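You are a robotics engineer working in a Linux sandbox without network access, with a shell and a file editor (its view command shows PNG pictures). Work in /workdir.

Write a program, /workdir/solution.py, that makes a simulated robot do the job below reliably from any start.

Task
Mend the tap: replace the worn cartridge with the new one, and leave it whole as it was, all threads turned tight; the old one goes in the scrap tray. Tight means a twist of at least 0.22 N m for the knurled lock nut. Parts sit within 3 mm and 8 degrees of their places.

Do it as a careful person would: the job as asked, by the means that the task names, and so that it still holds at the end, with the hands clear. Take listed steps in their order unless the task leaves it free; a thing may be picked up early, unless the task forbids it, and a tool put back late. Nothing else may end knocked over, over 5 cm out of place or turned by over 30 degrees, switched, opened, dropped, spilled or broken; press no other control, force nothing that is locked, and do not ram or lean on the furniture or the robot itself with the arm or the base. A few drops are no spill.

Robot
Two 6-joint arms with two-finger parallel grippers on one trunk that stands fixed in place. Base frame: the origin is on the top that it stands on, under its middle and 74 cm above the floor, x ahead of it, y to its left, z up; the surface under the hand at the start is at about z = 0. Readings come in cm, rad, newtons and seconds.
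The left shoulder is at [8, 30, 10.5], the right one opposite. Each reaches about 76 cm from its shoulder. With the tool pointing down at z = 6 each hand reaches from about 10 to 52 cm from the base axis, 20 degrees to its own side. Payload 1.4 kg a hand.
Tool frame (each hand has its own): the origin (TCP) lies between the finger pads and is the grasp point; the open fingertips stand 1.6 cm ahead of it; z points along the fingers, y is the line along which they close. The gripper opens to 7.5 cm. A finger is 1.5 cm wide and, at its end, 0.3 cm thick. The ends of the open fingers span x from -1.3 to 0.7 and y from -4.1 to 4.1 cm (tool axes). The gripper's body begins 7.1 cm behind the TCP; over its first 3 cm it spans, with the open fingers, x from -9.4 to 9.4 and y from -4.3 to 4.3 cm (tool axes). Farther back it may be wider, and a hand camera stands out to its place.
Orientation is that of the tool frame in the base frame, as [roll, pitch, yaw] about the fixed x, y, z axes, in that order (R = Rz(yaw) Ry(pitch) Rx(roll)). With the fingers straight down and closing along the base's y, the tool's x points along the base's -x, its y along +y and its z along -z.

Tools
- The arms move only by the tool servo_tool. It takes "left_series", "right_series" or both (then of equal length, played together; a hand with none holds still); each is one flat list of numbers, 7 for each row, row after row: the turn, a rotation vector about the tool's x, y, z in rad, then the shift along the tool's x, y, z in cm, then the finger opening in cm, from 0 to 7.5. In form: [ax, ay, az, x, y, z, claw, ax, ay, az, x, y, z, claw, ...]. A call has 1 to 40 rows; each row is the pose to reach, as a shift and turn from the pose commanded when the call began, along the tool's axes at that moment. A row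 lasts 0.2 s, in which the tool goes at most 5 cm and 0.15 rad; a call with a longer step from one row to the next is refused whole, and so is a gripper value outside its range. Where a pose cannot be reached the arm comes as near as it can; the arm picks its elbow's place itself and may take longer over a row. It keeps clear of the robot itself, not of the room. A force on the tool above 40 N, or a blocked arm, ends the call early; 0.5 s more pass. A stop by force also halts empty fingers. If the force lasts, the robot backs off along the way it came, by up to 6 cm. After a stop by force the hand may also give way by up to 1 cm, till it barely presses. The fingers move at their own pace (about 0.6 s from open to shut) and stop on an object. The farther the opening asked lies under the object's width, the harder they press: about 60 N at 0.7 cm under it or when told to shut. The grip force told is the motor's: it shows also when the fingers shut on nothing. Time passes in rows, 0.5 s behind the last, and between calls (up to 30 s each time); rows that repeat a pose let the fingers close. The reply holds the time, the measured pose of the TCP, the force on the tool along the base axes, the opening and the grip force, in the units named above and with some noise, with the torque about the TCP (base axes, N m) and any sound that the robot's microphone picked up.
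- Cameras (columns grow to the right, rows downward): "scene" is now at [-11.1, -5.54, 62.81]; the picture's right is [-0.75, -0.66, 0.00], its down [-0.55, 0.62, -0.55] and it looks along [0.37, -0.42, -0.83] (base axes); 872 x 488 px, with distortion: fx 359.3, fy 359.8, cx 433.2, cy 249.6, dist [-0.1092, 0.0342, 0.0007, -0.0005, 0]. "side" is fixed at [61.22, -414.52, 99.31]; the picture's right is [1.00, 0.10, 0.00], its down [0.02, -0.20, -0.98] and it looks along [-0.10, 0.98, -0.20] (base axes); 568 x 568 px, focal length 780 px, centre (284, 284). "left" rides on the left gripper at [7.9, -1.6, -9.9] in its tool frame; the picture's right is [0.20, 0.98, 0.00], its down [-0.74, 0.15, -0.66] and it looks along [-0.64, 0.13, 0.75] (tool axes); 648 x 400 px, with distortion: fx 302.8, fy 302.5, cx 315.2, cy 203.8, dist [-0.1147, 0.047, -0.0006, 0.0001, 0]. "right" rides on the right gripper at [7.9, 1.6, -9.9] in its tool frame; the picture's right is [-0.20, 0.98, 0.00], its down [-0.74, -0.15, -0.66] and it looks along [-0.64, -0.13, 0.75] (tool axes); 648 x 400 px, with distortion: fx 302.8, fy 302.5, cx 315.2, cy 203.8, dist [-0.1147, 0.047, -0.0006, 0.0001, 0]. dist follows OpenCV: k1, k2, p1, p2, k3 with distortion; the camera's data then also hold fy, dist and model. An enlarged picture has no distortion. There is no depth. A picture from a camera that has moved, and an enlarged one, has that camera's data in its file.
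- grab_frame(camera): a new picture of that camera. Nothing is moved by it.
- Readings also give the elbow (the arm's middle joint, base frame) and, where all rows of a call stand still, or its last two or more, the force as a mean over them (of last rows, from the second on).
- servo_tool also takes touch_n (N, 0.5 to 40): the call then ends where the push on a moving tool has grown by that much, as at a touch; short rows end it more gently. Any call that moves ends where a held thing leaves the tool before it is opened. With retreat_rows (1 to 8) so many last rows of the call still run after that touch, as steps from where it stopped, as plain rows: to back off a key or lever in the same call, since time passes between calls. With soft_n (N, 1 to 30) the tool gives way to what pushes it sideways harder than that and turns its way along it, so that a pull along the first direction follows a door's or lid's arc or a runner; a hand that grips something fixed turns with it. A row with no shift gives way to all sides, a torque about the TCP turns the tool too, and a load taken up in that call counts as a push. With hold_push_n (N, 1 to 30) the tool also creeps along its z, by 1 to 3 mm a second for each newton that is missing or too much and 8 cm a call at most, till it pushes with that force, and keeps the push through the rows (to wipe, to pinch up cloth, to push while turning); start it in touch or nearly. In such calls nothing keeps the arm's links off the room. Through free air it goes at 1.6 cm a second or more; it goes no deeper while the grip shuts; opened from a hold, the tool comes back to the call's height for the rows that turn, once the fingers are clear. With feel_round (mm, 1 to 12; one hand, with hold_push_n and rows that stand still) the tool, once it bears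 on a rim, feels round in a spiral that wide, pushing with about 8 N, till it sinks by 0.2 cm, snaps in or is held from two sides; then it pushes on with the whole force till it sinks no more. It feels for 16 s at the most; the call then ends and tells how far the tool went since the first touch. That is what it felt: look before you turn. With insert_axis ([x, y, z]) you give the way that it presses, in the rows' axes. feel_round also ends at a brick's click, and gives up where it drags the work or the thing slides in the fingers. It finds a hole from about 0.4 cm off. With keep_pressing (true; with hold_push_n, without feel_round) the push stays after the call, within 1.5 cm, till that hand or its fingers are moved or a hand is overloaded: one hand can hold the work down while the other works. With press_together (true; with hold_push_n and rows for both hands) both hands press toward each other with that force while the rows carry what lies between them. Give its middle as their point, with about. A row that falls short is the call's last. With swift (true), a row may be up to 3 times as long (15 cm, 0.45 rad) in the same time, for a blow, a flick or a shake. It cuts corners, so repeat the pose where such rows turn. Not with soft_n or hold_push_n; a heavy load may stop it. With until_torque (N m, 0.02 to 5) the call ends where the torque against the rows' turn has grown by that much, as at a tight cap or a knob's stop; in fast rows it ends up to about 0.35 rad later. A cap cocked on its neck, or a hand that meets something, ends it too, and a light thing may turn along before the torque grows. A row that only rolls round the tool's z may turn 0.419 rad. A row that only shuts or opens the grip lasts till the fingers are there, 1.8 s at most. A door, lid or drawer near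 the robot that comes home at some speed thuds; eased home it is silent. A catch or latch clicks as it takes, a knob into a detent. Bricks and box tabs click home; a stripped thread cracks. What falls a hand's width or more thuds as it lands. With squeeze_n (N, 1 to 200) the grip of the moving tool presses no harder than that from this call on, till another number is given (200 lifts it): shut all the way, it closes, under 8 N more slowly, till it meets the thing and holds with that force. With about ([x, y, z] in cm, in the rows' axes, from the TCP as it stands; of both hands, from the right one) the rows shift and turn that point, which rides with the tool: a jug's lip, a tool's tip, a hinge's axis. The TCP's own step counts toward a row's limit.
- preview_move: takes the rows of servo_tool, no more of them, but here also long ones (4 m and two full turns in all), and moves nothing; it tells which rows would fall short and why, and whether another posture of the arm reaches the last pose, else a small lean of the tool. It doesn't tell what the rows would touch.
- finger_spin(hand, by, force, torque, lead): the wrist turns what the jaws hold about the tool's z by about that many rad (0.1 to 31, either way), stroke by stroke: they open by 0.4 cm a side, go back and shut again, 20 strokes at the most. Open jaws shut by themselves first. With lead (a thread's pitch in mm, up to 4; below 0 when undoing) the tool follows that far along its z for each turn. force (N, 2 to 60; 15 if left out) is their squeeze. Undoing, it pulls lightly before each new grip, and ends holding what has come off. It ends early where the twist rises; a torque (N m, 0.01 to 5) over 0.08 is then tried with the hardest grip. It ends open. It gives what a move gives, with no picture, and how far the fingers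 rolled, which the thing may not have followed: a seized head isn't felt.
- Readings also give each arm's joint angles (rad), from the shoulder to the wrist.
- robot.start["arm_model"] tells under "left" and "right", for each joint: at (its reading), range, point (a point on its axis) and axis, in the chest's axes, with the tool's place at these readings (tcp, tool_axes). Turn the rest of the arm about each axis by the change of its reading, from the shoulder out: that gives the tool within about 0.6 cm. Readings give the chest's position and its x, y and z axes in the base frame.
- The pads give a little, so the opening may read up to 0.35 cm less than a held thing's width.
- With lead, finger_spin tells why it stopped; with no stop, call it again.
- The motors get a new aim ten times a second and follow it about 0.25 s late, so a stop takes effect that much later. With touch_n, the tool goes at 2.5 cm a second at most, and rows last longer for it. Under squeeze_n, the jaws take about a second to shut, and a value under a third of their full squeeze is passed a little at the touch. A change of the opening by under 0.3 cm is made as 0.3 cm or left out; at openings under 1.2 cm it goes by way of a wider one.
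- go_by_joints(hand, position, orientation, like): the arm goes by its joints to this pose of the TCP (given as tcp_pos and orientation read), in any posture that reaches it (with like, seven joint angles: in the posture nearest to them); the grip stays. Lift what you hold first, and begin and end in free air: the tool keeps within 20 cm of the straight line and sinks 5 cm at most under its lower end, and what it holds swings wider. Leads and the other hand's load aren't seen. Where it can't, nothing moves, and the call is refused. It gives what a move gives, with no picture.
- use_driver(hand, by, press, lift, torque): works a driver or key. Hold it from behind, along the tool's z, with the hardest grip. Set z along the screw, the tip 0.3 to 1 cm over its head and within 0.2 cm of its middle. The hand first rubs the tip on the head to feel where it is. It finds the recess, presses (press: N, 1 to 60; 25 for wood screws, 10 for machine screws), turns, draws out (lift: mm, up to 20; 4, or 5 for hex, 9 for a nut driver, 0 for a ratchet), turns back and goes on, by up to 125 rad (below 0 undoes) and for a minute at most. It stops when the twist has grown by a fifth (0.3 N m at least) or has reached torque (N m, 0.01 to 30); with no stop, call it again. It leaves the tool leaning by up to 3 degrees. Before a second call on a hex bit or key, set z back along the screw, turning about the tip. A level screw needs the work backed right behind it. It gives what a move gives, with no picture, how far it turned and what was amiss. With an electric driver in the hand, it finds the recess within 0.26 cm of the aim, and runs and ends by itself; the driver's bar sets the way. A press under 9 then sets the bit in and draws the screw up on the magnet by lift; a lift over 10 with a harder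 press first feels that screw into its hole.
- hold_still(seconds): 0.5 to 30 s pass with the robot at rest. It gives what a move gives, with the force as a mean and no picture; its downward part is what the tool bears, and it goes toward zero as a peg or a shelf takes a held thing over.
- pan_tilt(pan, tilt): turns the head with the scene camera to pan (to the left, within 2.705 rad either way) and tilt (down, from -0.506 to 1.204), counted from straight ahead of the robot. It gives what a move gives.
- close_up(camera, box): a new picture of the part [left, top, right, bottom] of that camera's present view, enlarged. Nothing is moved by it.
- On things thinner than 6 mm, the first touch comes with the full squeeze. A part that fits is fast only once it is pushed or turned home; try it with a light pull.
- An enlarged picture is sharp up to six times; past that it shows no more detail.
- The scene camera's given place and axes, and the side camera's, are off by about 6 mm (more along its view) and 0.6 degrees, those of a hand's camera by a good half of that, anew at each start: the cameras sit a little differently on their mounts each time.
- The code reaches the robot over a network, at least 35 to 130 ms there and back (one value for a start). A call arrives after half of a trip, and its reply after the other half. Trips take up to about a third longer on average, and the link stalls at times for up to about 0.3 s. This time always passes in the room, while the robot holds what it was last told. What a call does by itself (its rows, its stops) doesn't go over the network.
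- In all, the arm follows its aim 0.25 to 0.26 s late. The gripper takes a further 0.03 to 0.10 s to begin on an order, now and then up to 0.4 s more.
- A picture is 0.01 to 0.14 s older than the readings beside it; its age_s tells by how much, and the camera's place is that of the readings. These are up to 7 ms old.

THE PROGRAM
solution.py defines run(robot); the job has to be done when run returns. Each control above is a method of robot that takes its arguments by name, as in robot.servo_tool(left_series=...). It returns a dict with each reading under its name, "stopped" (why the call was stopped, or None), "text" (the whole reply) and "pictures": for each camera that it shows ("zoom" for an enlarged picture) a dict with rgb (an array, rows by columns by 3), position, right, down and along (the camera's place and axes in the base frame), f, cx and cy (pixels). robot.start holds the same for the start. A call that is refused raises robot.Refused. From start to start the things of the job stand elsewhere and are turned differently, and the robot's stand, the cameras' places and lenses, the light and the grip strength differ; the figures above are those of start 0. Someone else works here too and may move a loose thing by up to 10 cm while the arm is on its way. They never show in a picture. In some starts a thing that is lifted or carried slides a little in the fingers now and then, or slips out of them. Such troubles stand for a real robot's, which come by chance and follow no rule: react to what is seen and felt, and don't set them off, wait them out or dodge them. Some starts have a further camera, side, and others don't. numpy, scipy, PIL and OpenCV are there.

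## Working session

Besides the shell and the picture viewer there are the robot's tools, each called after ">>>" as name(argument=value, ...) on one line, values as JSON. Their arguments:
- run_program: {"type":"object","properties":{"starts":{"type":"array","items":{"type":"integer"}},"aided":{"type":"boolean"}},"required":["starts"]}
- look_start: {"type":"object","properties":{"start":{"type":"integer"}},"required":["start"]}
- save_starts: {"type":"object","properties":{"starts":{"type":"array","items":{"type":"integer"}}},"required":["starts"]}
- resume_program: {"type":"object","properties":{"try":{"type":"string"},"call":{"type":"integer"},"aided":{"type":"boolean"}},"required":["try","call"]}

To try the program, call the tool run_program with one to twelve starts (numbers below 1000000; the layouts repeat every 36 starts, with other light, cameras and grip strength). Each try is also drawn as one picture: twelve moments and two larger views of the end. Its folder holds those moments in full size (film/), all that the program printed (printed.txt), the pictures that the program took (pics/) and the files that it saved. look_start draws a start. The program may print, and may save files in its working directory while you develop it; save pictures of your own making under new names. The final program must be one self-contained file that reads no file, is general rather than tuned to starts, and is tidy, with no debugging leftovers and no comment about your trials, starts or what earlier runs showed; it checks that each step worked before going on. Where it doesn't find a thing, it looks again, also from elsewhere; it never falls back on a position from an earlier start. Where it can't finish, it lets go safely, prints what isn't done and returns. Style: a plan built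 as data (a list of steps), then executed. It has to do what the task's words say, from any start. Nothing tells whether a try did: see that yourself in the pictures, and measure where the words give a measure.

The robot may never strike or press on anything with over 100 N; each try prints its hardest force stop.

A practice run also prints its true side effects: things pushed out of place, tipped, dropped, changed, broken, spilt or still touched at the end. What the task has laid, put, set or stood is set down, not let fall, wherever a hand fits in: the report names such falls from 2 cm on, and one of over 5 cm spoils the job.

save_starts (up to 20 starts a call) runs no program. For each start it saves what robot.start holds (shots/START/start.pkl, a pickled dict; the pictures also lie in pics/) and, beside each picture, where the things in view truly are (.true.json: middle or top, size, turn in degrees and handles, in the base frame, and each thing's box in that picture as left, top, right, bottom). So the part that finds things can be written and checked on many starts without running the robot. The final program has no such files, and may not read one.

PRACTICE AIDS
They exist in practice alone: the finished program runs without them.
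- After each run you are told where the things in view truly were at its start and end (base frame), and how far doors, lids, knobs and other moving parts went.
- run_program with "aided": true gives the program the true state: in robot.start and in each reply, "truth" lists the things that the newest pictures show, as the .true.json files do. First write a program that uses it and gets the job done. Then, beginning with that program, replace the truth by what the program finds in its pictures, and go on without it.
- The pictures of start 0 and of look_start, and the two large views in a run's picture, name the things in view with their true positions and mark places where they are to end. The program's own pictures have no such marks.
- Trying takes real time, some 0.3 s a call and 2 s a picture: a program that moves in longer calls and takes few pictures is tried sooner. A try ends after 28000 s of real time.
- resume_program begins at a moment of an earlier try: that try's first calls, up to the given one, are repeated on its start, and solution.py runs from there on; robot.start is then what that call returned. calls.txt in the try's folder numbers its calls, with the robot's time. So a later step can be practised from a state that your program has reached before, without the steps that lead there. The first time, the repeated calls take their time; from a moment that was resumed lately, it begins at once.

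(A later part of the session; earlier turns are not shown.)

```bash
cd /workdir; cat src/c_see.py src/d_scene.py
```

```text
# ---------------------------------------------------------------- the tap's board

def board_outline(eye, spacing=0.3):
    """Points, tangents and outward directions along the board's silhouette, in the tap's frame."""
    a, b, low, high = BOARD
    corners = np.array([(a, b), (-a, b), (-a, -b), (a, -b), (a, b)])
    rows = []
    for p, q in zip(corners[:-1], corners[1:]):
        along = unit(q - p)
        out = np.array([along[1], -along[0]])
        z = low if (eye[:2] - p) @ out > 0 else high
        rows += [np.r_[p + t * (q - p), z, along, 0, out, 0]
                 for t in np.linspace(0.04, 0.96, int(np.abs(q - p).round().max() / spacing))]
    return np.split(np.array(rows), 3, axis=1)


def find_dots(shot, point, colour):
    """Centres of the red (colour 0) or blue (colour 2) spots that are as large as a dot at point."""
    image = shot.image
    excess = image[..., colour] - image[..., 1 - colour // 2]
    strength = excess / (2 * image[..., colour] - excess + 30)
    count, labels, stats, _ = cv2.connectedComponentsWithStats((strength > 0.36).astype(np.uint8))
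    area = shot.scale_at(point) ** 2
    centres = []
    for i in range(1, count):
        x, y, w, h, size = stats[i]
        corners = np.array([(x, y), (x + w, y + h)])
        if 0.1 * area < size < 1.3 * area and size > 0.5 * w * h and shot.within(corners, 3).all():
            box = np.s_[y - 2:y + h + 2, x - 2:x + w + 2]
            weight = np.clip(1.6 * excess[box] / np.median(excess[box][labels[box] == i]) - 0.4, 0, 1)
            moments = cv2.moments(weight.astype(np.float32))
            centres.append((x - 2 + moments["m10"] / moments["m00"], y - 2 + moments["m01"] / moments["m00"]))
    return np.array(centres).reshape(-1, 2)


def with_dots(marks, shot, pose, points, dots, reach):
    """Adds to marks (points, targets, normals, weights) the dots that lie within reach pixels of their points."""
    for point, found in zip(points, dots):
        gaps = np.linalg.norm(found - shot.project(pose @ point), axis=1)
        if len(gaps) and gaps.min() < reach:
            extra = [point] * 2, [found[gaps.argmin()]] * 2, np.eye(2), [30.0] * 2
            marks = [np.concatenate(pair) for pair in zip(marks, extra)]
    return marks


def board_marks(shot, warmth, pose, width):
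    """Pairs the board's outline with the edges between wood and bench."""
    points, tangents, _ = board_outline(pose.inv() @ shot.pose.p)
    pixels, normals = shot.normals(pose @ points, tangents @ pose.R.T)
    offsets, clear = nearest_edges(warmth, pixels, -normals, width, levels=(20, -6))
    return points, pixels - offsets[:, None] * normals, normals, clear * shot.within(pixels, 4)


def sight_board(shot, guess, spreads, reach):
    """Fits the tap's board and dots; guess may be reach cm off. Returns a Fit."""
    warmth = shot.image[..., 0] - shot.image[..., 2]
    dots = [find_dots(shot, guess @ point, colour) for point, colour in zip(BODY_DOTS, (0, 2))]
    points, _, out = board_outline(guess.inv() @ shot.pose.p, 0.8)
    steps = np.arange(-reach, reach + 0.01, 0.25)
    shifts = np.array([(x, y, 0) for x in steps for y in steps])[:, None]
    sign = np.clip(warmth / 15, -1, 1)
    trials = []
    for yaw in np.arange(-2, 3) * 0.015 * reach:
        turned = guess.nudged(np.r_[yaw * UP, 0, 0, 0])
        inner, outer = (shot.project(turned @ (points + d * out) + shifts) for d in (-0.35, 0.35))
        scores = (np.minimum(sample(sign, inner), -sample(sign, outer)).clip(0) * shot.within(inner)).sum(1)
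        trials.append((scores.max(), turned.shifted(shifts[scores.argmax(), 0])))
    pose = max(trials, key=lambda trial: trial[0])[1]
    for width in np.maximum(np.array([0.6, 0.3, 0.15, 0.1]) * shot.scale_at(pose.p), 1.2):
        marks = with_dots(board_marks(shot, warmth, pose, width), shot, pose, BODY_DOTS, dots, 3 * width)
        pose, information, miss = solve_pose(shot, pose, *marks, (guess, np.eye(3), spreads), width / 4)
    weights = marks[3] * (np.abs(miss) < 0.3 * width + 0.5)
    return Fit(pose, information, weights.sum() / 300)


# ---------------------------------------------------------------- the fingers

def sight_fingers(shot, opening):
    """Where the tool's frame lies, from its fingers' outline; shot is placed in the supposed frame."""
    rows = []
    for side in (-1, 1):
        corners = (FINGER_OUTLINE + [0, opening / 2, 0]) * [1, side, 1]
        for a, b, count in zip(corners[:-1], corners[1:], (12, 3, 6, 6, 10)):
            rows += [np.r_[a + t * (b - a), -side * unit(b - a)] for t in np.linspace(0.2, 0.8, count)]
    points, tangents = np.split(np.array(rows), 2, axis=1)
    pixels, normals = shot.normals(points, tangents)
    scale = shot.scale_at(np.zeros(3))
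    steps = np.arange(-0.9, 0.91, 0.04) * scale
    shifts = np.array([(x, y) for x in steps for y in steps])[:, None]
    light = np.minimum(shot.image.max(axis=2), 90)
    contrast = sample(light, pixels + shifts + 0.1 * scale * normals) - sample(light, pixels + shifts - 0.1 * scale * normals)
    pose = Pose(p=shot.pose.R[:, :2] @ shifts[contrast.sum(axis=1).argmax(), 0] / scale)
    for width in np.array([0.15, 0.08, 0.05]) * scale:
        pixels, normals = shot.normals(pose @ points, tangents @ pose.R.T)
        offsets, clear = nearest_edges(shot.image, pixels, normals, width)
        prior = Pose(), np.eye(3), [0.003] * 3 + [0.3] * 3
        pose, information, miss = solve_pose(shot, pose, points, pixels + offsets[:, None] * normals, normals,
                                             clear, prior, width / 4)
    return Fit(pose, information, np.mean(clear * (np.abs(miss) < 0.03 * scale)))


# ---------------------------------------------------------------- parts

def edge_field(shot, blur):
    """Per pixel, how much an edge there runs along or across, as the cosine and sine of twice its angle."""
    smooth = cv2.GaussianBlur(shot.image, (0, 0), 0.8)
    gx, gy = (cv2.Sobel(smooth, cv2.CV_32F, k, 1 - k) / 8 for k in (1, 0))
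    xx, yy, xy = (gx * gx).sum(axis=2), (gy * gy).sum(axis=2), (gx * gy).sum(axis=2)
    return cv2.GaussianBlur(np.dstack([xx - yy, 2 * xy]) / (xx + yy + 6.0 ** 2)[..., None], (0, 0), blur)


def seen_outline(shot, solid, pose, screens):
    """The solid's outline (own frame) that lies in the picture and behind none of the screens."""
    points, tangents = solid.outline(pose.inv() @ shot.pose.p)
    shown = shot.within(shot.project(pose @ points), 3)
    for place, screen in screens:
        shown &= ~screen.hides(place.inv() @ (pose @ points), place.inv() @ shot.pose.p)
    return points[shown], tangents[shown]


def edge_scores(shot, field, pose, outline, shifts):
    """How well the outline follows edges, for each shift of the pose."""
    points, tangents = pose @ outline[0], outline[1] @ pose.R.T
    if len(points) < 10:
        return np.zeros(len(shifts))
    normals = shot.normals(points, tangents)[1]
    doubled = np.c_[normals[:, 0] ** 2 - normals[:, 1] ** 2, 2 * normals[:, 0] * normals[:, 1]]
    return np.sum(sample(field, shot.project(points + shifts[:, None])) * doubled, axis=2).mean(axis=1)


def best_shift(shot, solid, pose, screens, axes, reach, step):
    """The pose, shifted along two axes by up to reach, at which the outline follows edges best."""
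    steps = np.arange(-reach, reach + 1e-6, step)
    shifts = np.array([(a, b) for a in steps for b in steps]) @ axes
    field = edge_field(shot, max(0.6 * step * shot.scale_at(pose.p), 0.6))
    outline = [rows[::2] for rows in seen_outline(shot, solid, pose, screens)]
    return pose.shifted(shifts[edge_scores(shot, field, pose, outline, shifts).argmax()])


def refine(shot, part, pose, prior, screens, widths, solid=None):
    """Draws the part's outline onto the nearest edges; widths (cm) say how far these may be."""
    dots = [find_dots(shot, pose @ point, colour) for point, colour in zip(part.dots, (0, 2))]
    for width in np.maximum(np.array(widths) * shot.scale_at(pose.p), 0.9):
        points, tangents = seen_outline(shot, solid or part.solid, pose, screens)
        if len(points) < 20:
            return Fit(pose, np.eye(6), 0.0)
        pixels, normals = shot.normals(pose @ points, tangents @ pose.R.T)
        offsets, clear = nearest_edges(shot.image, pixels, normals, width)
        marks = points, pixels + offsets[:, None] * normals, normals, clear
        marks = with_dots(marks, shot, pose, part.dots, dots, 5 * width)
        pose, information, miss = solve_pose(shot, pose, *marks, prior, width / 2)
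    return Fit(pose, information, np.average(np.minimum(marks[3], 1) * (np.abs(miss) < width),
                                             weights=np.maximum(marks[3] / 3, 1)))


def likely_turns(shot, pose, screens):
    """The cartridge's pose, turned about its axis to where the edges of lugs and stem show best."""
    field = edge_field(shot, max(0.025 * shot.scale_at(pose.p), 0.6))
    turned = [pose @ upright(yaw) for yaw in np.radians(np.arange(-90, 90, 3))]
    outlines = [seen_outline(shot, CARTRIDGE_KEYS, p, screens + [(pose, CARTRIDGE_BODY)]) for p in turned]
    scores = np.array([edge_scores(shot, field, p, outline, np.zeros((1, 3)))[0] * len(outline[0])
                       for p, outline in zip(turned, outlines)])
    peaks = np.flatnonzero((scores >= np.roll(scores, 1)) & (scores >= np.roll(scores, -1)))
    return [turned[i] for i in peaks[np.argsort(-scores[peaks])][:4]]


def fit_part(shot, part, guess, axes, spreads, screens, reach=0.6):
    """Fits a part near guess; spreads say how far it may turn about and shift along the axes."""
    solid = CARTRIDGE_BODY if part.keyed else part.solid
    loosest = axes.T[np.argsort(spreads[3:])[1:]]
    pose = best_shift(shot, solid, guess, screens, loosest, reach, reach / 8)
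    fit = refine(shot, part, pose, (guess, axes, spreads), screens, (0.2, 0.12, 0.07, 0.04, 0.03), solid)
    if not part.keyed or fit.support < 0.3:
        return fit
    fits = [refine(shot, part, pose, (pose, axes, spreads), screens, (0.05, 0.03, 0.025))
            for pose in likely_turns(shot, fit.pose, screens)]
    return max(fits, key=lambda fit: fit.support)


def close_up(robot, camera, shot, points):
    """An enlarged picture of the part of shot that shows these points."""
    pixels = shot.project(points)
    low, high = pixels.min(axis=0), pixels.max(axis=0)
    half = shot.size / 2 * np.clip(np.max((high - low) / shot.size), 0.17, 0.98)
    middle = np.clip((low + high) / 2, half + 1, shot.size - half - 1)
    box = np.r_[middle - half, middle + half].round().tolist()
    return Shot(robot.close_up(camera=camera, box=box)["pictures"]["zoom"], shot.gain)


# ---------------------------------------------------------------- the bench, seen from above

CELL = 0.5
BENCH_GRID = np.stack(np.meshgrid(np.arange(-10, 66, CELL), np.arange(-70, 70, CELL), indexing="ij"), -1)


def cell_of(points):
    index = np.round((np.asarray(points)[..., :2] - BENCH_GRID[0, 0]) / CELL).astype(int)
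    return tuple(np.moveaxis(np.clip(index, 0, np.array(BENCH_GRID.shape[:2]) - 1), -1, 0))


def white_balance(shot):
    """The channel gains that bring the bench top in front of the robot to BENCH_COLOUR."""
    pixels = shot.project([(x, y, 0) for x in range(4, 41) for y in range(-50, 51)])
    colours = sample(shot.image, pixels[shot.within(pixels)]) + 1
    bluish = (colours[:, 1] > 50) & (colours[:, 2] > 1.05 * colours[:, 0]) & (colours[:, 2] < 2.4 * colours[:, 0])
    return BENCH_COLOUR / np.median(colours[bluish], axis=0) if bluish.sum() > 30 else 1.0


def coloured(image, name):
    """Which pixels of a white-balanced image have the named colour."""
    r, g, b = np.moveaxis(image + 1, -1, 0)
    if name == "bench":
        return (np.abs(np.log(b / r) - 0.42) < 0.2) & (np.abs(np.log(g / r) - 0.26) < 0.12) & (g > 42) & (g < 190)
    if name == "red":
        return (r - g) / (r + g + 30) > 0.33
    if name == "blue":
        return ((b - r) / (b + r + 30) > 0.4) & (b > 1.4 * g)
    yellowness = (r - b) / (r + b + 30)
    return (g > 0.55 * r) & (g < 0.95 * r) & (yellowness > (0.3 if name == "brass" else 0.15))


def from_above(shot, mask, z):
    """The mask as it lies on the bench's grid at height z; 0 where the picture doesn't reach."""
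    pixels = shot.project(np.dstack([BENCH_GRID, np.full(BENCH_GRID.shape[:2], z)]))
    return sample(mask.astype(np.float32), pixels) * shot.within(pixels)


def find_slab(shots, colour, half, z):
    """The place and turn at which a coloured rectangle fits the pictures best, with its score."""
    inner = np.max([from_above(s, coloured(s.image, colour), z) for s in shots], axis=0)
    bench = np.max([from_above(s, coloured(s.image, "bench"), z) for s in shots], axis=0)
    steps = np.arange(-28, 29) * CELL
    around = np.stack(np.meshgrid(steps, steps, indexing="ij"), -1)
    best = 0.0, None
    for yaw in np.radians(np.arange(-90, 90, 5)):
        beyond = np.max(np.abs(around @ rot(yaw * UP)[:2, :2]) - half, axis=-1)
        body, rim = np.clip(0.5 - beyond / CELL, 0, 1), np.clip(1.5 - np.abs(beyond - 1.0) / CELL, 0, 1)
        body, rim = (np.float32(k / k.sum()) for k in (body, rim))
        fill = cv2.filter2D(inner, -1, body)
        score = np.sqrt(np.abs(fill)) * (fill + cv2.filter2D(bench - inner, -1, rim) - 2 * cv2.filter2D(bench, -1, body))
        peak = np.unravel_index(score.argmax(), score.shape)
        if score[peak] > best[0]:
            best = score[peak], upright(yaw, (*BENCH_GRID[peak], 0))
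    return best[1], best[0]


def find_tap(shot):
    """The tap's frame: origin on the bench under its axis, y toward the red dot. None if not seen."""
    guess, score = find_slab([shot], "wood", BOARD[:2], 0.5)
    if score < 0.2:
        return None
    spreads = [1e-4, 1e-4, 0.1, 2, 2, 1e-3]
    fit = sight_board(shot, guess, spreads, 1.0)
    around = np.array([(x, y, 0) for x in (-0.25, 0, 0.25) for y in (-0.25, 0, 0.25)])
    red, blue = (sample(shot.image[..., 0] - shot.image[..., 2], shot.project(fit.pose @ (dot + around))).mean()
                 for dot in BODY_DOTS)
    if fit.support < 0.2 or abs(red - blue) < 25:
        return None
    return upright(fit.pose.yaw + np.pi * (red < blue), (*fit.pose.p[:2], 0))


def find_tray(shots):
    pose, score = find_slab(shots, "red", TRAY[:2] + 0.6, TRAY[2] / 2)
    return pose if score > 0.5 else None


def blue_things(shot):
    """Places on the bench of blue things as large as a cartridge's body, the likeliest first."""
    count, labels, stats, centres = cv2.connectedComponentsWithStats(coloured(shot.image, "blue").astype(np.uint8))
    bench, found = coloured(shot.image, "bench"), []
    for i in range(1, count):
        place = shot.at_height(centres[i], 1.7)[0]
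        area = stats[i, 4] / shot.scale_at(place) ** 2
        if 2.5 < area < 22 and 0 < place[0] < 60 and abs(place[1]) < 65:
            ring = shot.project([place * [1, 1, 0] + 4 * rot(a * UP)[0] for a in np.arange(24) * np.pi / 12])
            on_bench = sample(bench.astype(np.float32), ring).mean()
            if on_bench > 0.2:
                found.append((on_bench * min(area, 9), place * [1, 1, 0]))
    return [place for _, place in sorted(found, key=lambda f: -f[0])]


def share_of(shot, part, pose, colour):
    """How much of the part's silhouette has the colour."""
    mask = np.zeros(shot.image.shape[:2], np.uint8)
    cv2.fillConvexPoly(mask, cv2.convexHull(shot.project(pose @ part.solid.edges[:, :3]).astype(np.int32)), 1)
    return coloured(shot.image[mask > 0], colour).mean() if mask.any() else 0.0


def right_colour(shot, part, pose):
    if part.colour:
        return share_of(shot, part, pose, part.colour) > 0.25
    return max(share_of(shot, part, pose, colour) for colour in ("red", "blue")) < 0.25


def lever_guesses(shot, around):
    """Poses of the lever, standing on the bench, that would explain a red and a blue dot."""
    height = LEVER.dots[0][2]
    red, blue = (find_dots(shot, around + height * UP, colour) for colour in (0, 2))
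    if not (len(red) and len(blue)):
        return []
    return [upright(np.arctan2(b[0] - r[0], r[1] - b[1]), (r + b) / 2 - height * UP)
            for r in shot.at_height(red, height) for b in shot.at_height(blue, height)
            if abs(np.linalg.norm(r - b) - 1.6) < 0.35]


def standing_guesses(shot, part, around, reach, screens):
    """Poses near a point of the bench at which the part may be standing, the likeliest first."""
    if part.dots:
        return sorted(lever_guesses(shot, around), key=lambda pose: np.linalg.norm(pose.p - around))[:3]
    field = edge_field(shot, 1.3)
    shifts = np.array([(x, y, 0) for x in np.arange(-1.5, 1.5, 0.15) for y in np.arange(-1.5, 1.5, 0.15)])
    tiles = np.arange(-round(reach / 3), round(reach / 3) + 1) * 3
    found = []
    for tile in (upright(0, around + (x, y, 0)) for x in tiles for y in tiles):
        if shot.within(shot.project(tile.p + part.height / 2 * UP), 5):
            outline = [rows[::3] for rows in seen_outline(shot, CARTRIDGE_BODY if part.keyed else part.solid, tile, screens)]
            scores = edge_scores(shot, field, tile, outline, shifts) * min(1.0, len(outline[0]) / 25)
            pose = tile.shifted(shifts[scores.argmax()])
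            if scores.max() > 0.12 and right_colour(shot, part, pose):
                found.append((scores.max(), pose))
    return [pose for _, pose in sorted(found, key=lambda f: -f[0])[:3]]


# ---------------------------------------------------------------- keeping clear

Block = collections.namedtuple("Block", "place half top")


def blocks_of(part, pose):
    blocks = [Block(upright(pose.yaw, pose.p), (part.radius, part.radius), pose.p[2] + part.height)]
    if part is LEVER:
        blocks.append(Block(upright(pose.yaw, pose @ (-5, 0, 0)), (4.3, 1.0), pose.p[2] + part.height))
    return blocks


def gaps(points, blocks):
    """For each block and point: the level distance from the block and the height over its top."""
    beside = [np.linalg.norm(np.maximum(np.abs((b.place.inv() @ points)[..., :2]) - b.half, 0), axis=-1) for b in blocks]
    return np.array(beside), np.array([points[..., 2] - b.top for b in blocks])


def clearance(points, blocks):
    """The least distance of a set of points (the last but one axis) from the blocks."""
    beside, above = gaps(points, blocks)
    return np.hypot(beside, np.maximum(above, 0)).min(axis=(0, -1))


def hand_points(opening):
    """Points on the underside of the gripper, in the tool's frame."""
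    finger = [(0.6, 0.3, 1.6), (-0.5, 0.3, 1.6), (-1.7, 0.5, 0.3), (0.6, 0.7, -0.7), (-4.1, 1.3, -2.5), (0.6, 1.6, -3),
              (-2, 1.6, -3), (0.6, 2.5, -5.4), (-3, 2.5, -5.4), (-6, 2.2, -5.4), (0.6, 0, -3), (-3, 0, -3)]
    fingers = [(x, side * (y + opening / 2), z) for x, y, z in finger for side in (-1, 1)]
    return np.array(fingers + [(x, y, -7.1) for x in np.linspace(-9.4, 9.4, 7) for y in np.linspace(-5.5, 5.5, 5)])


def part_points(part):
    """Points on the underside of a part, in its own frame."""
    rim = [part.radius * rot(a * UP)[0] for a in np.arange(8) * np.pi / 4]
    return np.array(rim + [(x, y, 2) for x in (-4, -6.5, -9.2) for y in (-1, 1) if part is LEVER])
```

```bash
cd /workdir; cat src/e_hand.py
```

```text
# ---------------------------------------------------------------- the arm

JOINTS = [0, 1, 3, 4, 5, 6]


class Chain:
    """The arm's kinematics in terms of the motors' readings."""

    def __init__(self, model, chest):
        self.zero = np.array(model["at"])[JOINTS]
        self.low, self.high = (np.array(model["range"])[JOINTS] + [0.025, -0.025]).T
        self.points = np.array(model["point"])[JOINTS] + chest
        self.axes = unit(np.array(model["axis"])[JOINTS])
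        self.tool = Pose(Rotation.from_matrix(np.transpose(model["tool_axes"])).as_matrix(), model["tcp"] + chest)

    def forward(self, q):
        """The tool's pose and the Jacobian of its twist."""
        link, points, axes = Pose(), [], []
        for point, axis, angle in zip(self.points, self.axes, q - self.zero):
            points.append(link @ point)
            axes.append(link.R @ axis)
            turn = rot(axis * angle)
            link = link @ Pose(turn, point - turn @ point)
        tool = link @ self.tool
        return tool, np.c_[axes, np.cross(axes, tool.p - points)].T

    def inverse(self, pose, q, offsets):
        """Readings that bring the tool to pose; at a joint's limit the tool leans instead."""
        weights = np.array([2, 2, 2, 1, 1, 1.0])
        for _ in range(25):
            tool, jacobian = self.forward(q + offsets)
            jacobian, miss = weights[:, None] * jacobian, weights * tool.twist_to(pose)
            step = np.linalg.lstsq(jacobian, miss, rcond=None)[0]
            free = ~(((q >= self.high) & (step > 0)) | ((q <= self.low) & (step < 0)))
            step = np.linalg.lstsq(jacobian * free, miss, rcond=None)[0]
            size = np.abs(step).max()
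            q = np.clip(q + step * min(1.0, 0.4 / max(size, 1e-9)), self.low, self.high)
            if size < 1e-3:
                break
        return q


class Hand:
    """One arm with its camera. Poses are true ones: the errors of the readings are calibrated away."""

    def __init__(self, robot, side):
        self.robot, self.side = robot, side
        self.chain = Chain(robot.start["arm_model"][side], np.array(robot.start["chest position"]))
        self.take_readings(robot.start)
        self.aim = self.chain.forward(self.q)[0]
        self.opening = 7.5
        self.offsets, self.foot, self.fix = np.zeros(6), np.zeros(3), Pose()
        self.mount = self.aim.inv() @ Shot(robot.start["pictures"][side]).pose
        self.mount_seen = self.gain = None
        self.views = []

    def take_readings(self, reply):
        self.q = np.array(reply[self.side + "_joint angles"])[JOINTS]
        self.force = np.array(reply[self.side + "_wrist_force"])
        self.torque = np.array(reply[self.side + "_ft_torque"])
        self.width = reply[self.side + "_gripper_width"]

    def modelled(self, q):
        return self.chain.forward(q + self.offsets)[0].shifted(self.foot)

    @property
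    def tool(self):
        return self.fix @ self.modelled(self.q)

    def polar(self, point):
        """Bearing and distance of a point from the arm's foot."""
        x, y = point[:2] - self.chain.points[0, :2] - self.foot[:2]
        return np.arctan2(y, x), np.hypot(x, y)

    def joints_for(self, pose, near=None):
        if near is None:
            bearing = self.polar(pose.p)[0]
            near = np.array([bearing, 0.2, 1.9, 1.2, 1.57, np.clip(wrap(bearing - pose.yaw), -2, 2)])
        return self.chain.inverse((self.fix.inv() @ pose).shifted(-self.foot), near, self.offsets)

    def reaches(self, pose, lean=0.01):
        miss = (self.fix @ self.modelled(self.joints_for(pose))).twist_to(pose)
        return np.linalg.norm(miss[:3]) < lean and np.linalg.norm(miss[3:]) < 0.3

    # Seeing

    def look(self):
        picture = self.robot.grab_frame(camera=self.side)["pictures"][self.side]
        if self.gain is None:
            self.gain = white_balance(Shot(picture))
        return Shot(picture, self.gain).placed(self.tool @ self.mount)

    def zoom(self, shot, points):
        """A close-up, from where shot was taken, of the part of it that shows these points."""
        return close_up(self.robot, self.side, shot, points).placed(self.tool @ self.mount)

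    def fingers(self):
        return self.tool, fingers_solid(self.width)

    def find_mount(self):
        """Measures where the camera sits against the open fingers."""
        shot = self.zoom(self.look(), self.tool @ [(x, y, z) for x, z in ((1, 2.2), (-1, -1.5)) for y in (-5, 5)])
        fit = sight_fingers(shot.placed(self.mount), self.width)
        if fit.support < 0.5:
            return False
        self.mount_seen = self.mount, fit
        self.mount = fit.pose.inv() @ self.mount
        return True

    def sight_tap(self, tap, reach=1.0):
        """Looks at the tap's board and corrects the hand's pose by it. Returns the picture, or None."""
        shot = self.look()
        fit = sight_board(shot, tap, [0.03 * reach] * 3 + [0.7 * reach] * 3, reach)
        if fit.support < 0.3:
            return None
        camera = tap @ fit.pose.inv() @ shot.pose
        carry = np.eye(6)
        carry[3:, :3] = np.cross(np.eye(3), camera.p - tap.p).T
        spread = carry @ np.linalg.inv(fit.information) @ carry.T + np.diag([0.002] * 3 + [0.04] * 3) ** 2
        if all(np.abs(q - self.q).max() > 0.08 for q, _, _ in self.views) and len(self.views) < 12:
            self.views.append((self.q, camera, np.linalg.inv(np.linalg.cholesky(spread))))
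            self.calibrate()
        self.fix = camera @ self.mount.inv() @ self.modelled(self.q).inv()
        return shot.placed(camera)

    def calibrate(self):
        """Fits the joints' offsets, the arm's foot and the camera's mount to the views of the tap."""
        given, fingers = self.mount_seen
        trust = np.linalg.cholesky(fingers.information).T

        def misses(x):
            self.offsets, self.foot = x[:6], x[6:9]
            self.mount = fingers.pose.nudged(x[9:]).inv() @ given
            rows = [weight @ (self.modelled(q) @ self.mount).twist_to(camera) for q, camera, weight in self.views]
            return np.concatenate(rows + [x[:6] / [0.03, 0.015, 0.015, 0.06, 0.06, 0.06], x[6:9] / [1, 1, 0.4],
                                          trust @ x[9:]])

        misses(least_squares(misses, np.r_[self.offsets, self.foot, np.zeros(6)], loss="soft_l1", f_scale=2,
                             x_scale="jac", max_nfev=15).x)

    # Moving

    def follow(self, poses, opening=None, step=2.5, turn=0.12, hold=1, **options):
        """Goes through the poses, by at most step cm and turn rad a row. Returns the last reply."""
        self.opening = self.opening if opening is None else opening
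        q, aims = self.joints_for(poses[0], self.q), [self.aim]
        for pose in poses:
            q = self.joints_for(pose, q)
            aims.append(self.chain.forward(q)[0])
        legs = [a.twist_to(b) for a, b in zip(aims, aims[1:])]
        costs = [max(np.linalg.norm(leg[:3]) / turn, np.linalg.norm(leg[3:]) / step, 1e-6) for leg in legs]
        marks = np.r_[0, np.cumsum(costs)]
        shares = np.ones(int(np.ceil(marks[-1])) + (marks[-1] > 1.5))
        shares[[0, -1]] = 0.5
        stations = np.interp(np.cumsum(shares) / shares.sum() * marks[-1], marks, np.arange(len(marks)))
        stations = np.minimum(stations, len(legs) - 1e-9)
        rows = [aims[int(s)].nudged(legs[int(s)] * (s % 1)) for s in stations] + [aims[-1]] * hold
        return self.play(rows, [self.opening] * len(rows), **options)

    def play(self, aims, openings, **options):
        """Sends poses, given as readings, as rows; a stop or a shortfall ends them early."""
        while True:
            count = next((i for i, aim in enumerate(aims[:40]) if (self.aim.inv() @ aim).R.trace() < -0.9),
                         min(len(aims), 40))
            rows = [self.aim.inv() @ aim for aim in aims[:count]]
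            series = [np.r_[rotvec(row.R), row.p, opening] for row, opening in zip(rows, openings)]
            reply = self.robot.servo_tool(**{self.side + "_series": np.ravel(series).tolist()}, **options)
            self.take_readings(reply)
            if reply["stopped"] or any("out of reach" in key for key in reply):
                self.rebase()
                return reply
            self.aim, aims, openings = aims[count - 1], aims[count:], openings[count:]
            if not aims:
                return reply

    def rebase(self):
        """Counts the next move from where the tool is, which takes up the arm's lag."""
        self.aim = self.chain.forward(self.q)[0]

    def go(self, pose, **options):
        return self.follow([pose], **options)

    def set_opening(self, opening, **options):
        self.opening = opening
        return self.play([self.aim] * 2, [opening] * 2, **options)
```

```bash
cd /workdir; cat src/f_job.py
```

```text
# ---------------------------------------------------------------- the job

THREAD_PITCH = 0.15
THREAD_LENGTH = 0.48
TIGHT = 0.45
CARRY_HEIGHT = 8.6


class Trouble(Exception):
    """A step didn't work; it may be tried again."""


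class Job:
    """What is known of the bench, and the steps of the repair."""

    def __init__(self, robot):
        self.robot = robot
        self.hands = {side: Hand(robot, side) for side in ("left", "right")}
        self.homes = {hand: hand.tool for hand in self.hands.values()}
        self.hand = self.tap = self.tray = self.scene_gain = None
        self.fitted = [WORN, NUT, RING, DOME, LEVER]
        self.loose = {}
        self.held = self.in_hand = None
        self.bare = np.zeros(BENCH_GRID.shape[:2], bool)
        self.low = self.bare.copy()
        self.nut_rise = 0.0

    # Knowing the bench

    def scene(self):
        picture = self.robot.grab_frame(camera="scene")["pictures"]["scene"]
        if self.scene_gain is None:
            self.scene_gain = white_balance(Shot(picture))
        return Shot(picture, self.scene_gain)

    def survey(self):
        """Finds the tap, calibrates the nearer hand on it, and maps the bench."""
        for pan in (0.0, -0.6, 0.6):
            self.robot.pan_tilt(pan=pan, tilt=1.05)
            first = self.scene()
            self.tap = find_tap(first)
            if self.tap:
                break
        else:
            raise Trouble("the tap isn't to be seen")
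        self.use(min(self.hands.values(), key=lambda hand: hand.polar(self.tap.p)[1]))
        shots = [first, self.scene()]
        self.tray = find_tray(shots)
        self.spot_cartridge(shots[::-1])
        for shot in shots:
            self.bare |= from_above(shot, coloured(shot.image, "bench"), 0) > 0.5
        ground = np.dstack([BENCH_GRID, np.zeros(self.bare.shape)])
        for height in np.arange(0, 14, 1.5):
            beside, above = gaps(ground + (first.pose.p - ground) * height / first.pose.p[2], self.blocks())
            self.low |= ((beside < 2) & (above < 1.5)).any(axis=0)

    def spot_cartridge(self, shots):
        """Looks for the new cartridge in pictures of the scene camera."""
        for shot in shots:
            for place in blue_things(shot):
                neck = sample(shot.image, shot.project(place + np.linspace(4, 7.5, 8)[:, None] * UP))
                body = shot.project(place + 1.7 * UP + np.outer((-3.2, 3.2), shot.pose.R[:, 0]))
                if neck[:, 0].max() > 135 and not coloured(sample(shot.image, body), "blue").any():
                    self.loose[NEW] = upright(0, place)
                    return True
        return False

    def blocks(self, but=None):
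        """The known things on the bench, as upright blocks."""
        tap = self.tap
        blocks = [Block(tap, (4.6, 12.4), 1.0), Block(tap, (2.0, 9.2), 3.8), Block(tap, (2.8, 2.8), 7.1),
                  Block(tap @ upright(0, (-4, 0, 0)), (3.0, 1.3), 4.5)]
        if self.tray:
            blocks.append(Block(self.tray, (6.8, 6.5), TRAY[2]))
        placed = {part: self.seat_of(part) for part in self.fitted} | self.loose
        return blocks + [block for part, pose in placed.items() if part is not but for block in blocks_of(part, pose)]

    def robot_blocks(self):
        """The idle hand and the arms' feet."""
        feet = [Block(upright(0, (*hand.chain.points[0, :2], 0)), (5, 5), 40) for hand in self.hands.values()]
        return feet + [Block(upright(hand.tool.yaw, hand.tool.p), (10, 7), 40)
                       for hand in self.hands.values() if hand is not self.hand]

    def seat_of(self, part):
        return self.tap.shifted((part.seat + self.nut_rise * (part is NUT)) * UP)

    # Moving about

    def use(self, hand):
        """Makes this the working hand; the first time, it is calibrated on the tap."""
        if self.hand not in (None, hand):
            self.withdraw()
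        self.hand = hand
        if len(hand.views) >= 3:
            return
        yaw, bearing = self.view_yaw(), hand.polar(self.tap.p)[0]
        behind = 4.5 * rot(yaw * UP)[:, 0]
        for turn, offset in ((yaw, behind), (bearing + 0.8, behind / 2), (bearing - 0.8, behind / 2), (yaw, -behind / 2)):
            self.travel(pointing_down(turn, self.tap.p + offset + 16.5 * UP), margin=1.2)
            if hand.mount_seen or hand.find_mount():
                hand.sight_tap(self.tap, 1.5 if hand.views else 4.5)
            if len(hand.views) >= 3:
                return
        raise Trouble("the hand's camera doesn't find the tap")

    def view_yaw(self):
        """The tool's yaw at which its camera sees the tap's board broadside."""
        bearing = self.hand.polar(self.tap.p)[0]
        return bearing + 0.9 * wrap(self.tap.yaw - bearing, np.pi)

    def load_points(self):
        points = hand_points(self.hand.width)
        return np.vstack([points, self.in_hand @ part_points(self.held)]) if self.held else points

    def travel(self, goal, margin=0.8, opening=None):
        """Goes to goal in an arc round the arm's foot, above everything on the way."""
        hand, start = self.hand, self.hand.tool
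        ends = []
        for pose in (start, goal):
            bearing, distance = hand.polar(pose.p)
            lean = rotvec(pose.R @ pointing_down(pose.yaw, pose.p).R.T)
            ends.append(np.r_[bearing, distance, wrap(pose.yaw - bearing), lean])
        foot = start.p[:2] - ends[0][1] * rot(ends[0][0] * UP)[:2, 0]
        way = np.linalg.norm(goal.p[:2] - start.p[:2]) + 9 * abs(ends[1][2] - ends[0][2])
        points, path, heights = self.load_points(), [], []
        for bearing, distance, swivel, *lean in np.linspace(*ends, int(way / 1.2) + 2):
            pose = pointing_down(bearing + swivel, (*(foot + distance * rot(bearing * UP)[:2, 0]), 0))
            path.append(pose.nudged(np.r_[lean, 0, 0, 0]))
            beside, above = gaps(path[-1] @ points, self.blocks())
            floor = CARRY_HEIGHT - (path[-1] @ points)[:, 2].min() if way > 3 else min(start.p[2], goal.p[2])
            heights.append(max(floor, margin - above[beside < 1.6].min(initial=99)))
        heights = np.maximum(heights, np.linspace(start.p[2], goal.p[2], len(path)))
        heights = maximum_filter1d(heights, 3)
        heights = np.minimum(np.maximum.accumulate(heights), np.maximum.accumulate(heights[::-1])[::-1])
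        self.check(hand.follow([pose.shifted(z * UP) for pose, z in zip(path, heights)] + [goal], opening, turn=0.14))

    def move(self, goal, **options):
        """A straight move. Returns whether a touch or a torque ended it early."""
        return self.check(self.hand.go(goal, **options))

    def check(self, reply):
        if self.held and not self.grips(self.held):
            lost, self.held = self.held, None
            self.loose[lost] = upright(0, self.hand.tool.p * [1, 1, 0])
            raise Trouble(f"the {lost.name} slipped out of the fingers")
        return bool(reply["stopped"])

    def settle(self, goal, within=0.06):
        """Corrects the arm's lag till the tool is this near to goal."""
        for _ in range(3):
            miss = self.hand.tool.twist_to(goal)
            if np.linalg.norm(miss[3:]) < within and np.linalg.norm(miss[:3]) < within / 5:
                return
            self.hand.rebase()
            self.move(goal)

    def rise(self, by, **options):
        self.move(self.hand.tool.shifted(by * UP), **options)

    def sight(self):
        shot = self.hand.sight_tap(self.tap) or self.hand.sight_tap(self.tap, 3)
        if shot is None:
            raise Trouble("the hand's camera has lost the tap")
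        return shot

    # Gripping

    @staticmethod
    def grasp_at(part, pose, yaw):
        return pointing_down(yaw, pose @ (part.grip * UP))

    @staticmethod
    def opening_for(part):
        return min(part.width + 2.0, 7.5)

    def grips(self, part):
        return -0.55 < self.hand.width - part.width < 0.3

    def shut_on(self, part, squeeze=None):
        self.hand.set_opening(0.0, squeeze_n=squeeze or part.squeeze)
        if not self.grips(part):
            self.hand.set_opening(self.opening_for(part))
            raise Trouble(f"the fingers missed the {part.name}")

    def hold(self, part, pose):
        self.held, self.in_hand = part, self.hand.tool.inv() @ pose
        self.loose.pop(part, None)

    def let_go(self):
        part, pose = self.held, self.hand.tool @ self.in_hand
        self.held = None
        self.hand.set_opening(self.opening_for(part))
        return pose

    def close_fit(self, shot, part, guess, axes, spreads, screens=(), reach=0.6):
        """Fits the part in a close-up of where it is thought to be."""
        extent = np.array([(x, y, z) for x in (-1, 1) for y in (-1, 1) for z in (0, 1)])
        extent = extent * [part.radius + reach, part.radius + reach, part.height]
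        zoom = self.hand.zoom(shot, guess @ np.vstack([extent] + [(-5.5, 0, 3)] * (part is LEVER)))
        return fit_part(zoom, part, guess, axes, spreads, [self.hand.fingers(), *screens], reach)

    def measure_held(self, shot=None):
        """Measures how the held part sits between the fingers."""
        hand, part = self.hand, self.held
        shot = shot or hand.look()
        tool = hand.tool
        centred = Pose(self.in_hand.R, self.in_hand.p * [1, 0, 1])
        fits = []
        for pitch in (0.0, 0.15, -0.15, 0.3, -0.3):
            pivot = Pose(rot((0, pitch, 0)), UP) @ Pose(p=-UP)
            fits.append(self.close_fit(shot, part, tool @ pivot @ centred, tool.R, [0.015, 0.1, 0.3, 0.5, 0.05, 0.5]))
            if fits[-1].support > 0.6:
                break
        fit = max(fits, key=lambda fit: fit.support)
        if fit.support < 0.4:
            raise Trouble(f"the {part.name} isn't seen in the fingers")
        self.in_hand = tool.inv() @ fit.pose

    def tool_for(self, pose, yaw):
        """The tool's pose that puts the held part at pose; of its like turns, the one nearest to yaw."""
        tool = pose @ self.in_hand.inv()
        spare = wrap(yaw - tool.yaw)
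        spare = 0.0 if self.held is LEVER else spare - wrap(spare, np.pi) if self.held.keyed else spare
        return pose @ upright(spare) @ self.in_hand.inv()

    # Taking parts off the tap

    def over_tap(self, opening):
        top = max([7.1] + [part.seat + part.height for part in self.fitted])
        self.travel(pointing_down(self.view_yaw(), self.tap.p + (top + 2.3) * UP), opening=opening)
        return self.sight()

    def on_tap(self, shot, part):
        """How the part sits against its seat, or None if it isn't seen on the tap."""
        screens = [(self.tap, TAP_BODY)] if part.keyed else [(self.seat_of(NEW), CARTRIDGE_BODY)] * (part is not LEVER)
        fit = self.close_fit(shot, part, self.seat_of(part), self.tap.R, [0.03, 0.03, 0.2, 0.15, 0.1, 0.4], screens)
        return self.tap.shifted(part.seat * UP).inv() @ fit.pose if fit.support > 0.4 else None

    def reach_down(self, part):
        """Brings the open fingers round a part on the tap."""
        self.over_tap(self.opening_for(part))
        grasp = self.grasp_at(part, self.seat_of(part), self.view_yaw())
        if self.move(grasp, step=0.5, touch_n=12):
            self.rise(5)
            raise Trouble(f"the fingers met something on their way to the {part.name}")
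        self.hand.sight_tap(self.tap)
        self.settle(grasp)
        return grasp

    def draw_off(self, part, grasp):
        """Lifts the gripped part straight up till it is clear of the tap."""
        clear = (7.1 if part.keyed else 11.2) + 0.8 - part.seat
        self.hold(part, self.seat_of(part))
        if self.move(grasp.shifted(0.9 * UP), step=0.15, hold=0) or self.move(grasp.shifted(clear * UP), step=0.5, touch_n=20):
            self.let_go()
            self.rise(clear)
            raise Trouble(f"the {part.name} doesn't come off")
        self.fitted.remove(part)
        self.measure_held()

    def take_off(self, part):
        if part in self.fitted:
            grasp = self.reach_down(part)
            self.shut_on(part)
            self.draw_off(part, grasp)

    def stroke_ends(self):
        """The lowest and the highest yaw that the wrist can hold at the nut."""
        bearing = self.hand.polar(self.tap.p)[0]
        yaws = [yaw for yaw in bearing + np.arange(-2.3, 2.3, 0.05)
                if self.hand.reaches(self.grasp_at(NUT, self.seat_of(NUT), yaw))]
        return min(yaws) + 0.1, max(yaws) - 0.1

    def roll(self, start, end, rise=0.0, **options):
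        """Turns the tool about the nut's axis, rising by rise cm on the way."""
        seat = self.seat_of(NUT)
        poses = [self.grasp_at(NUT, seat.shifted(rise * t * UP), start + t * (end - start))
                 for t in np.linspace(0, 1, int(abs(end - start) / 0.25) + 2)]
        return self.check(self.hand.follow(poses, **{"turn": 0.14, "hold": 0, **options}))

    def unscrew(self, part):
        if part not in self.fitted:
            return
        self.reach_down(part)
        low, high = self.stroke_ends()
        yaw, lead = self.view_yaw(), (high - low) / (2 * np.pi) * THREAD_PITCH
        for _ in range(12):
            self.roll(yaw, low, opening=self.opening_for(part), turn=0.25, swift=True)
            self.shut_on(part)
            rise = min(lead, THREAD_LENGTH + 0.03 - self.nut_rise)
            self.roll(low, high, rise)
            self.nut_rise, yaw = self.nut_rise + rise, high
            grasp = self.grasp_at(part, self.seat_of(part), yaw)
            if self.nut_rise > THREAD_LENGTH - 0.05 and self.comes_up(grasp):
                return self.draw_off(part, grasp)
            self.hand.set_opening(self.opening_for(part))
        raise Trouble("the lock nut doesn't come loose")

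    def comes_up(self, grasp):
        """Pulls lightly; if the gripped thing stays, the tool goes back."""
        before = self.hand.tool.p[2]
        self.move(grasp.shifted(0.7 * UP), step=0.15, touch_n=12)
        if self.hand.tool.p[2] > before + 0.4:
            return True
        self.move(grasp)
        return False

    # Putting parts down

    def free_spots(self, part):
        """Poses of the tool for standing the held part on bare bench, the best first."""
        hand = self.hand
        ground = np.c_[BENCH_GRID[::3, ::3].reshape(-1, 2), np.zeros(BENCH_GRID[::3, ::3].size // 2)]
        bearing, distance = np.transpose([hand.polar(point) for point in ground])
        room = distance_transform_edt(self.bare) * CELL
        headroom = distance_transform_edt(self.bare | self.low) * CELL
        fair = (distance > 16) & (distance < 40) & (room[cell_of(ground)] > part.radius + 2)
        ground, bearing, distance = ground[fair], bearing[fair], distance[fair]
        own, gripper = self.in_hand @ part_points(part), hand_points(self.opening_for(part))
        spots = []
        for swivel in (0.0, -0.6, 0.6, -1.2, 1.2):
            tools = [pointing_down(yaw, point + part.grip * UP) for point, yaw in zip(ground, bearing + swivel)]
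            parts, grippers = (np.array([tool @ points for tool in tools]) for points in (own, gripper))
            gap = np.min([clearance(parts, self.blocks()) - 1.5, room[cell_of(parts)].min(axis=1) - 0.5,
                          clearance(grippers, self.blocks() + self.robot_blocks()),
                          headroom[cell_of(grippers)].min(axis=1) + 1], axis=0)
            cost = (np.linalg.norm(ground - self.tap.p, axis=1) + 2 * abs(swivel) + 5 * np.maximum(3.5 - gap, 0)
                    + 1.5 * np.maximum(distance - 34, 0))
            spots += [(c, tool) for c, tool, g in zip(cost, tools, gap) if g > 1.5]
        return [tool for _, tool in sorted(spots, key=lambda spot: spot[0])]

    def spot_is_free(self, shot, point):
        """Checks the bench round a point in the hand's picture, and notes what is in the way."""
        near = np.linalg.norm(BENCH_GRID - point[:2], axis=-1) < 5.0
        ground = np.c_[BENCH_GRID[near], np.zeros(near.sum())]
        pixels, eye = shot.project(ground), shot.pose.p
        shown = shot.within(pixels, 2)
        for place, solid in (self.hand.fingers(), (self.hand.tool @ self.in_hand, self.held.solid)):
            for side in np.vstack([np.eye(3), -np.eye(3)])[[0, 1, 3, 4]]:
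                shown &= ~solid.hides(place.inv() @ (ground + 0.7 * side), place.inv() @ eye, reach=28)
        taken = shown & ~coloured(sample(shot.image, pixels), "bench")
        if taken.sum() * CELL ** 2 < 3:
            return True
        self.bare[cell_of(ground[taken])] = False
        return False

    def stand(self, place, yaw):
        """Lowers the held part onto a surface, lets go and rises. Returns where it stands."""
        part = self.held
        target = place @ upright((self.hand.tool @ self.in_hand).yaw - self.hand.tool.yaw + yaw - place.yaw)
        goal = self.tool_for(target, yaw)
        if self.move(goal.shifted(0.7 * UP), step=0.5, touch_n=12, hold=0):
            self.rise(4)
            raise Trouble(f"something is in the way of the {part.name}")
        self.move(goal.shifted(-0.5 * UP), step=0.12, touch_n=6)
        self.hand.rebase()
        pose = self.let_go()
        self.loose[part] = upright(pose.yaw, (*pose.p[:2], place.p[2]))
        self.move(pointing_down(yaw, place.p + self.hover_height(part) * UP), step=1.0)

    @staticmethod
    def hover_height(part):
        return max(part.height + 2.8, 7.5)

    def put_aside(self, part):
        self.pick_up(part)
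        for _ in range(4):
            spot = next((tool for tool in self.free_spots(part) if self.hand.reaches(tool)), None)
            if spot is None:
                break
            self.travel(spot.shifted(CARRY_HEIGHT * UP))
            shot = self.hand.look()
            if self.spot_is_free(shot, spot.p):
                self.measure_held(shot)
                self.stand(upright(0, spot.p * [1, 1, 0]), spot.yaw)
                return self.locate(part)
        raise Trouble(f"there is no room for the {part.name}")

    def discard(self, part):
        """Stands the part in the scrap tray."""
        self.pick_up(part)
        for _ in range(4):
            self.tray = self.tray or find_tray([self.scene()])
            if self.tray is None:
                raise Trouble("the scrap tray isn't to be seen")
            floor = upright(0, self.tray.p + TRAY_FLOOR * UP)
            yaw = self.best_yaw(part, floor, over=True)
            self.travel(self.grasp_at(part, floor.shifted(4.5 * UP), yaw))
            shot = self.hand.look()
            self.tray = find_tray([shot])
            if self.tray and np.linalg.norm(self.tray.p[:2] - floor.p[:2]) < 1.8:
                self.measure_held(shot)
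                return self.stand(upright(0, self.tray.p + TRAY_FLOOR * UP), yaw)
        raise Trouble("the scrap tray keeps moving")

    # Picking parts up

    def best_yaw(self, part, pose, over=False):
        """The tool's yaw for a part at pose: clear of other things, and handy for fitting it."""
        hand, bearing = self.hand, self.hand.polar(pose.p)[0]
        headroom = distance_transform_edt(self.bare | self.low) * CELL
        blocks = [b for b in self.blocks(but=part) if not (over and b.place is self.tray)] + self.robot_blocks()
        options = []
        for yaw in bearing + np.arange(-1.8, 1.81, 0.1):
            tool = self.grasp_at(part, pose, yaw)
            points = tool @ hand_points(self.opening_for(part))
            cost = 3 * max(2 - clearance(points, blocks), 0) + 3 * np.mean(headroom[cell_of(points)] < 1)
            cost += 0.15 * abs(yaw - bearing) + 0.3 * abs(wrap(yaw - hand.tool.yaw))
            fitting = wrap(self.tap.yaw + yaw - pose.yaw - self.view_yaw())
            if part is LEVER:
                cost += 3 * abs(fitting)
            elif part is NEW:
                cost += abs(wrap(fitting, np.pi))
            if hand.reaches(tool, lean=0.06):
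                options.append((cost, yaw))
        if not options:
            raise Trouble(f"the place of the {part.name} is out of reach")
        return min(options)[1]

    def find_standing(self, part, reach):
        """Looks from where the hand is for the part, within reach of its last known place."""
        shot, screens = self.hand.look(), [self.hand.fingers()]
        known = self.loose[part]
        for guess in standing_guesses(shot, part, known.p, reach, screens) if reach else [known]:
            fit = self.close_fit(shot, part, guess, np.eye(3), [0.012, 0.012, 0.3, 1, 1, 0.25], reach=0.8)
            if fit.support > 0.5 and fit.pose.tilt < 0.1 and right_colour(shot, part, fit.pose):
                self.loose[part] = upright(fit.pose.yaw, fit.pose.p)
                return True
        return False

    def locate(self, part):
        """Finds the loose part with the hand's camera, from other places too."""
        if self.find_standing(part, 0) or self.find_standing(part, 13):
            return
        known, yaw = self.loose[part].p * [1, 1, 0], self.hand.tool.yaw
        for offset in ((-7, 0, 14), (-4, 9, 14), (-4, -9, 14), (6, 0, 14), (-14, 0, 14)):
            view = pointing_down(yaw, known + rot(yaw * UP) @ offset)
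            if self.hand.reaches(view, lean=0.25):
                self.travel(view, opening=7.5)
                if self.find_standing(part, 20):
                    return
        raise Trouble(f"the {part.name} isn't to be found")

    def pick_up(self, part):
        if self.held is part:
            return
        if part not in self.loose and not self.spot_cartridge([self.scene()]):
            raise Trouble(f"the {part.name} isn't to be seen")
        grasp = None
        for _ in range(5):
            pose = self.loose[part]
            goal = self.grasp_at(part, pose, self.best_yaw(part, pose))
            if grasp and np.linalg.norm(grasp.twist_to(goal) * ([4] * 3 + [1] * 3)) < 1.5:
                break
            grasp = goal
            self.travel(pointing_down(grasp.yaw, grasp.p * [1, 1, 0] + self.hover_height(part) * UP),
                        opening=self.opening_for(part))
            self.locate(part)
            grasp = self.grasp_at(part, upright(0, self.hand.tool.p * [1, 1, 0]), self.hand.tool.yaw)
        else:
            raise Trouble(f"the {part.name} keeps moving")
        self.move(goal.shifted((self.hand.tool.p[2] - goal.p[2]) * UP), opening=self.opening_for(part), hold=0)
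        blocked = self.move(goal, step=0.5, touch_n=10)
        if (blocked and self.hand.tool.p[2] > goal.p[2] + 0.3) or not self.find_standing(part, 0):
            self.rise(self.hover_height(part) - part.grip)
            raise Trouble(f"the {part.name} isn't between the fingers")
        self.settle(self.grasp_at(part, self.loose[part], goal.yaw), within=0.1)
        self.shut_on(part)
        self.hold(part, self.loose[part])
        self.rise(1.5, step=0.5)
        self.measure_held()

    # Fitting parts

    def line_up(self, height, within):
        """Holds the part on the tap's axis with its foot at this height. Returns the tool's pose."""
        self.measure_held(self.sight())
        goal = self.tool_for(self.tap.shifted(height * UP), self.view_yaw())
        self.settle(goal, within)
        return goal

    def lower_on(self, part, rest):
        """Brings the part over the tap and lowers it till its foot is at the height rest."""
        self.pick_up(part)
        top = (7.1 if part.keyed else 11.2) + 0.6
        self.travel(self.tool_for(self.tap.shifted(top * UP), self.view_yaw()))
        for _ in range(4):
            if part.entry < top - 1:
                goal = self.line_up(top, 0.25)
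                self.move(goal.shifted((part.entry + 0.4 - top) * UP), step=0.4, touch_n=12)
            goal = self.line_up(part.entry + 0.3, 0.05)
            self.move(goal.shifted((rest - 0.3 - part.entry - 0.3) * UP), step=0.15, touch_n=14)
            if (self.hand.tool @ self.in_hand).p[2] < rest + 0.25:
                return goal.shifted((part.seat - part.entry - 0.3) * UP)
            self.move(goal.shifted((top - part.entry - 0.3) * UP), step=0.5)
        raise Trouble(f"the {part.name} doesn't go on")

    def leave_fitted(self, part):
        """Lets go, rises and checks that the part sits in its place."""
        self.hand.rebase()
        if self.held:
            self.let_go()
            self.fitted.append(part)
        self.move(pointing_down(self.hand.tool.yaw, self.tap.p + max(part.seat + part.height + 2.3, 13.5) * UP), step=0.8)
        seen = self.on_tap(self.over_tap(7.5), part)
        if seen is None or np.linalg.norm(seen.p) > 0.2 or seen.tilt > 0.08:
            raise Trouble(f"the {part.name} doesn't sit right")

    def put_on(self, part):
        self.lower_on(part, part.seat)
        self.leave_fitted(part)

    def snap_on(self, part):
        home = self.lower_on(part, part.seat + 0.2)
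        self.move(home.shifted(-1.0 * UP), step=0.1, touch_n=18)
        self.leave_fitted(part)

    def screw_on(self, part):
        self.nut_rise = THREAD_LENGTH
        self.lower_on(part, part.seat + THREAD_LENGTH)
        self.hand.rebase()
        self.let_go()
        self.fitted.append(part)
        low, high = self.stroke_ends()
        yaw, lead = self.hand.tool.yaw, (high - low) / (2 * np.pi) * THREAD_PITCH
        for _ in range(12):
            self.roll(yaw, high, opening=self.opening_for(part), turn=0.25, swift=True)
            self.shut_on(part, 15)
            drop = min(lead, self.nut_rise)
            stopped = self.roll(high, low, -drop - 0.15, until_torque=0.25)
            yaw = high + wrap(self.hand.tool.yaw - (high + low) / 2) - (high - low) / 2
            self.nut_rise -= drop * (high - yaw) / (high - low)
            self.hand.rebase()
            self.hand.set_opening(self.opening_for(part))
            if stopped:
                break
        self.nut_rise = 0.0
        self.roll(yaw, self.view_yaw(), turn=0.25, swift=True)
        self.sight()
        self.settle(self.grasp_at(part, self.seat_of(part), self.view_yaw()))
        self.shut_on(part, 60)
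        self.roll(self.view_yaw(), self.view_yaw() - 0.6, turn=0.015, until_torque=TIGHT)
        self.leave_fitted(part)

    def withdraw(self):
        self.travel(self.homes[self.hand], opening=7.5)


PLAN = [
    ("find the tap", Job.survey),
    ("pull off the lever", Job.take_off, LEVER),
    ("put the lever aside", Job.put_aside, LEVER),
    ("pull off the dome", Job.take_off, DOME),
    ("put the dome aside", Job.put_aside, DOME),
    ("lift off the red ring", Job.take_off, RING),
    ("put the red ring aside", Job.put_aside, RING),
    ("unscrew the lock nut", Job.unscrew, NUT),
    ("put the lock nut aside", Job.put_aside, NUT),
    ("draw out the worn cartridge", Job.take_off, WORN),
    ("put the worn cartridge in the scrap tray", Job.discard, WORN),
    ("put in the new cartridge", Job.put_on, NEW),
    ("screw the lock nut tight", Job.screw_on, NUT),
    ("put on the red ring", Job.put_on, RING),
    ("press on the dome", Job.snap_on, DOME),
    ("press on the lever", Job.snap_on, LEVER),
    ("take the hand away", Job.withdraw),
]
```

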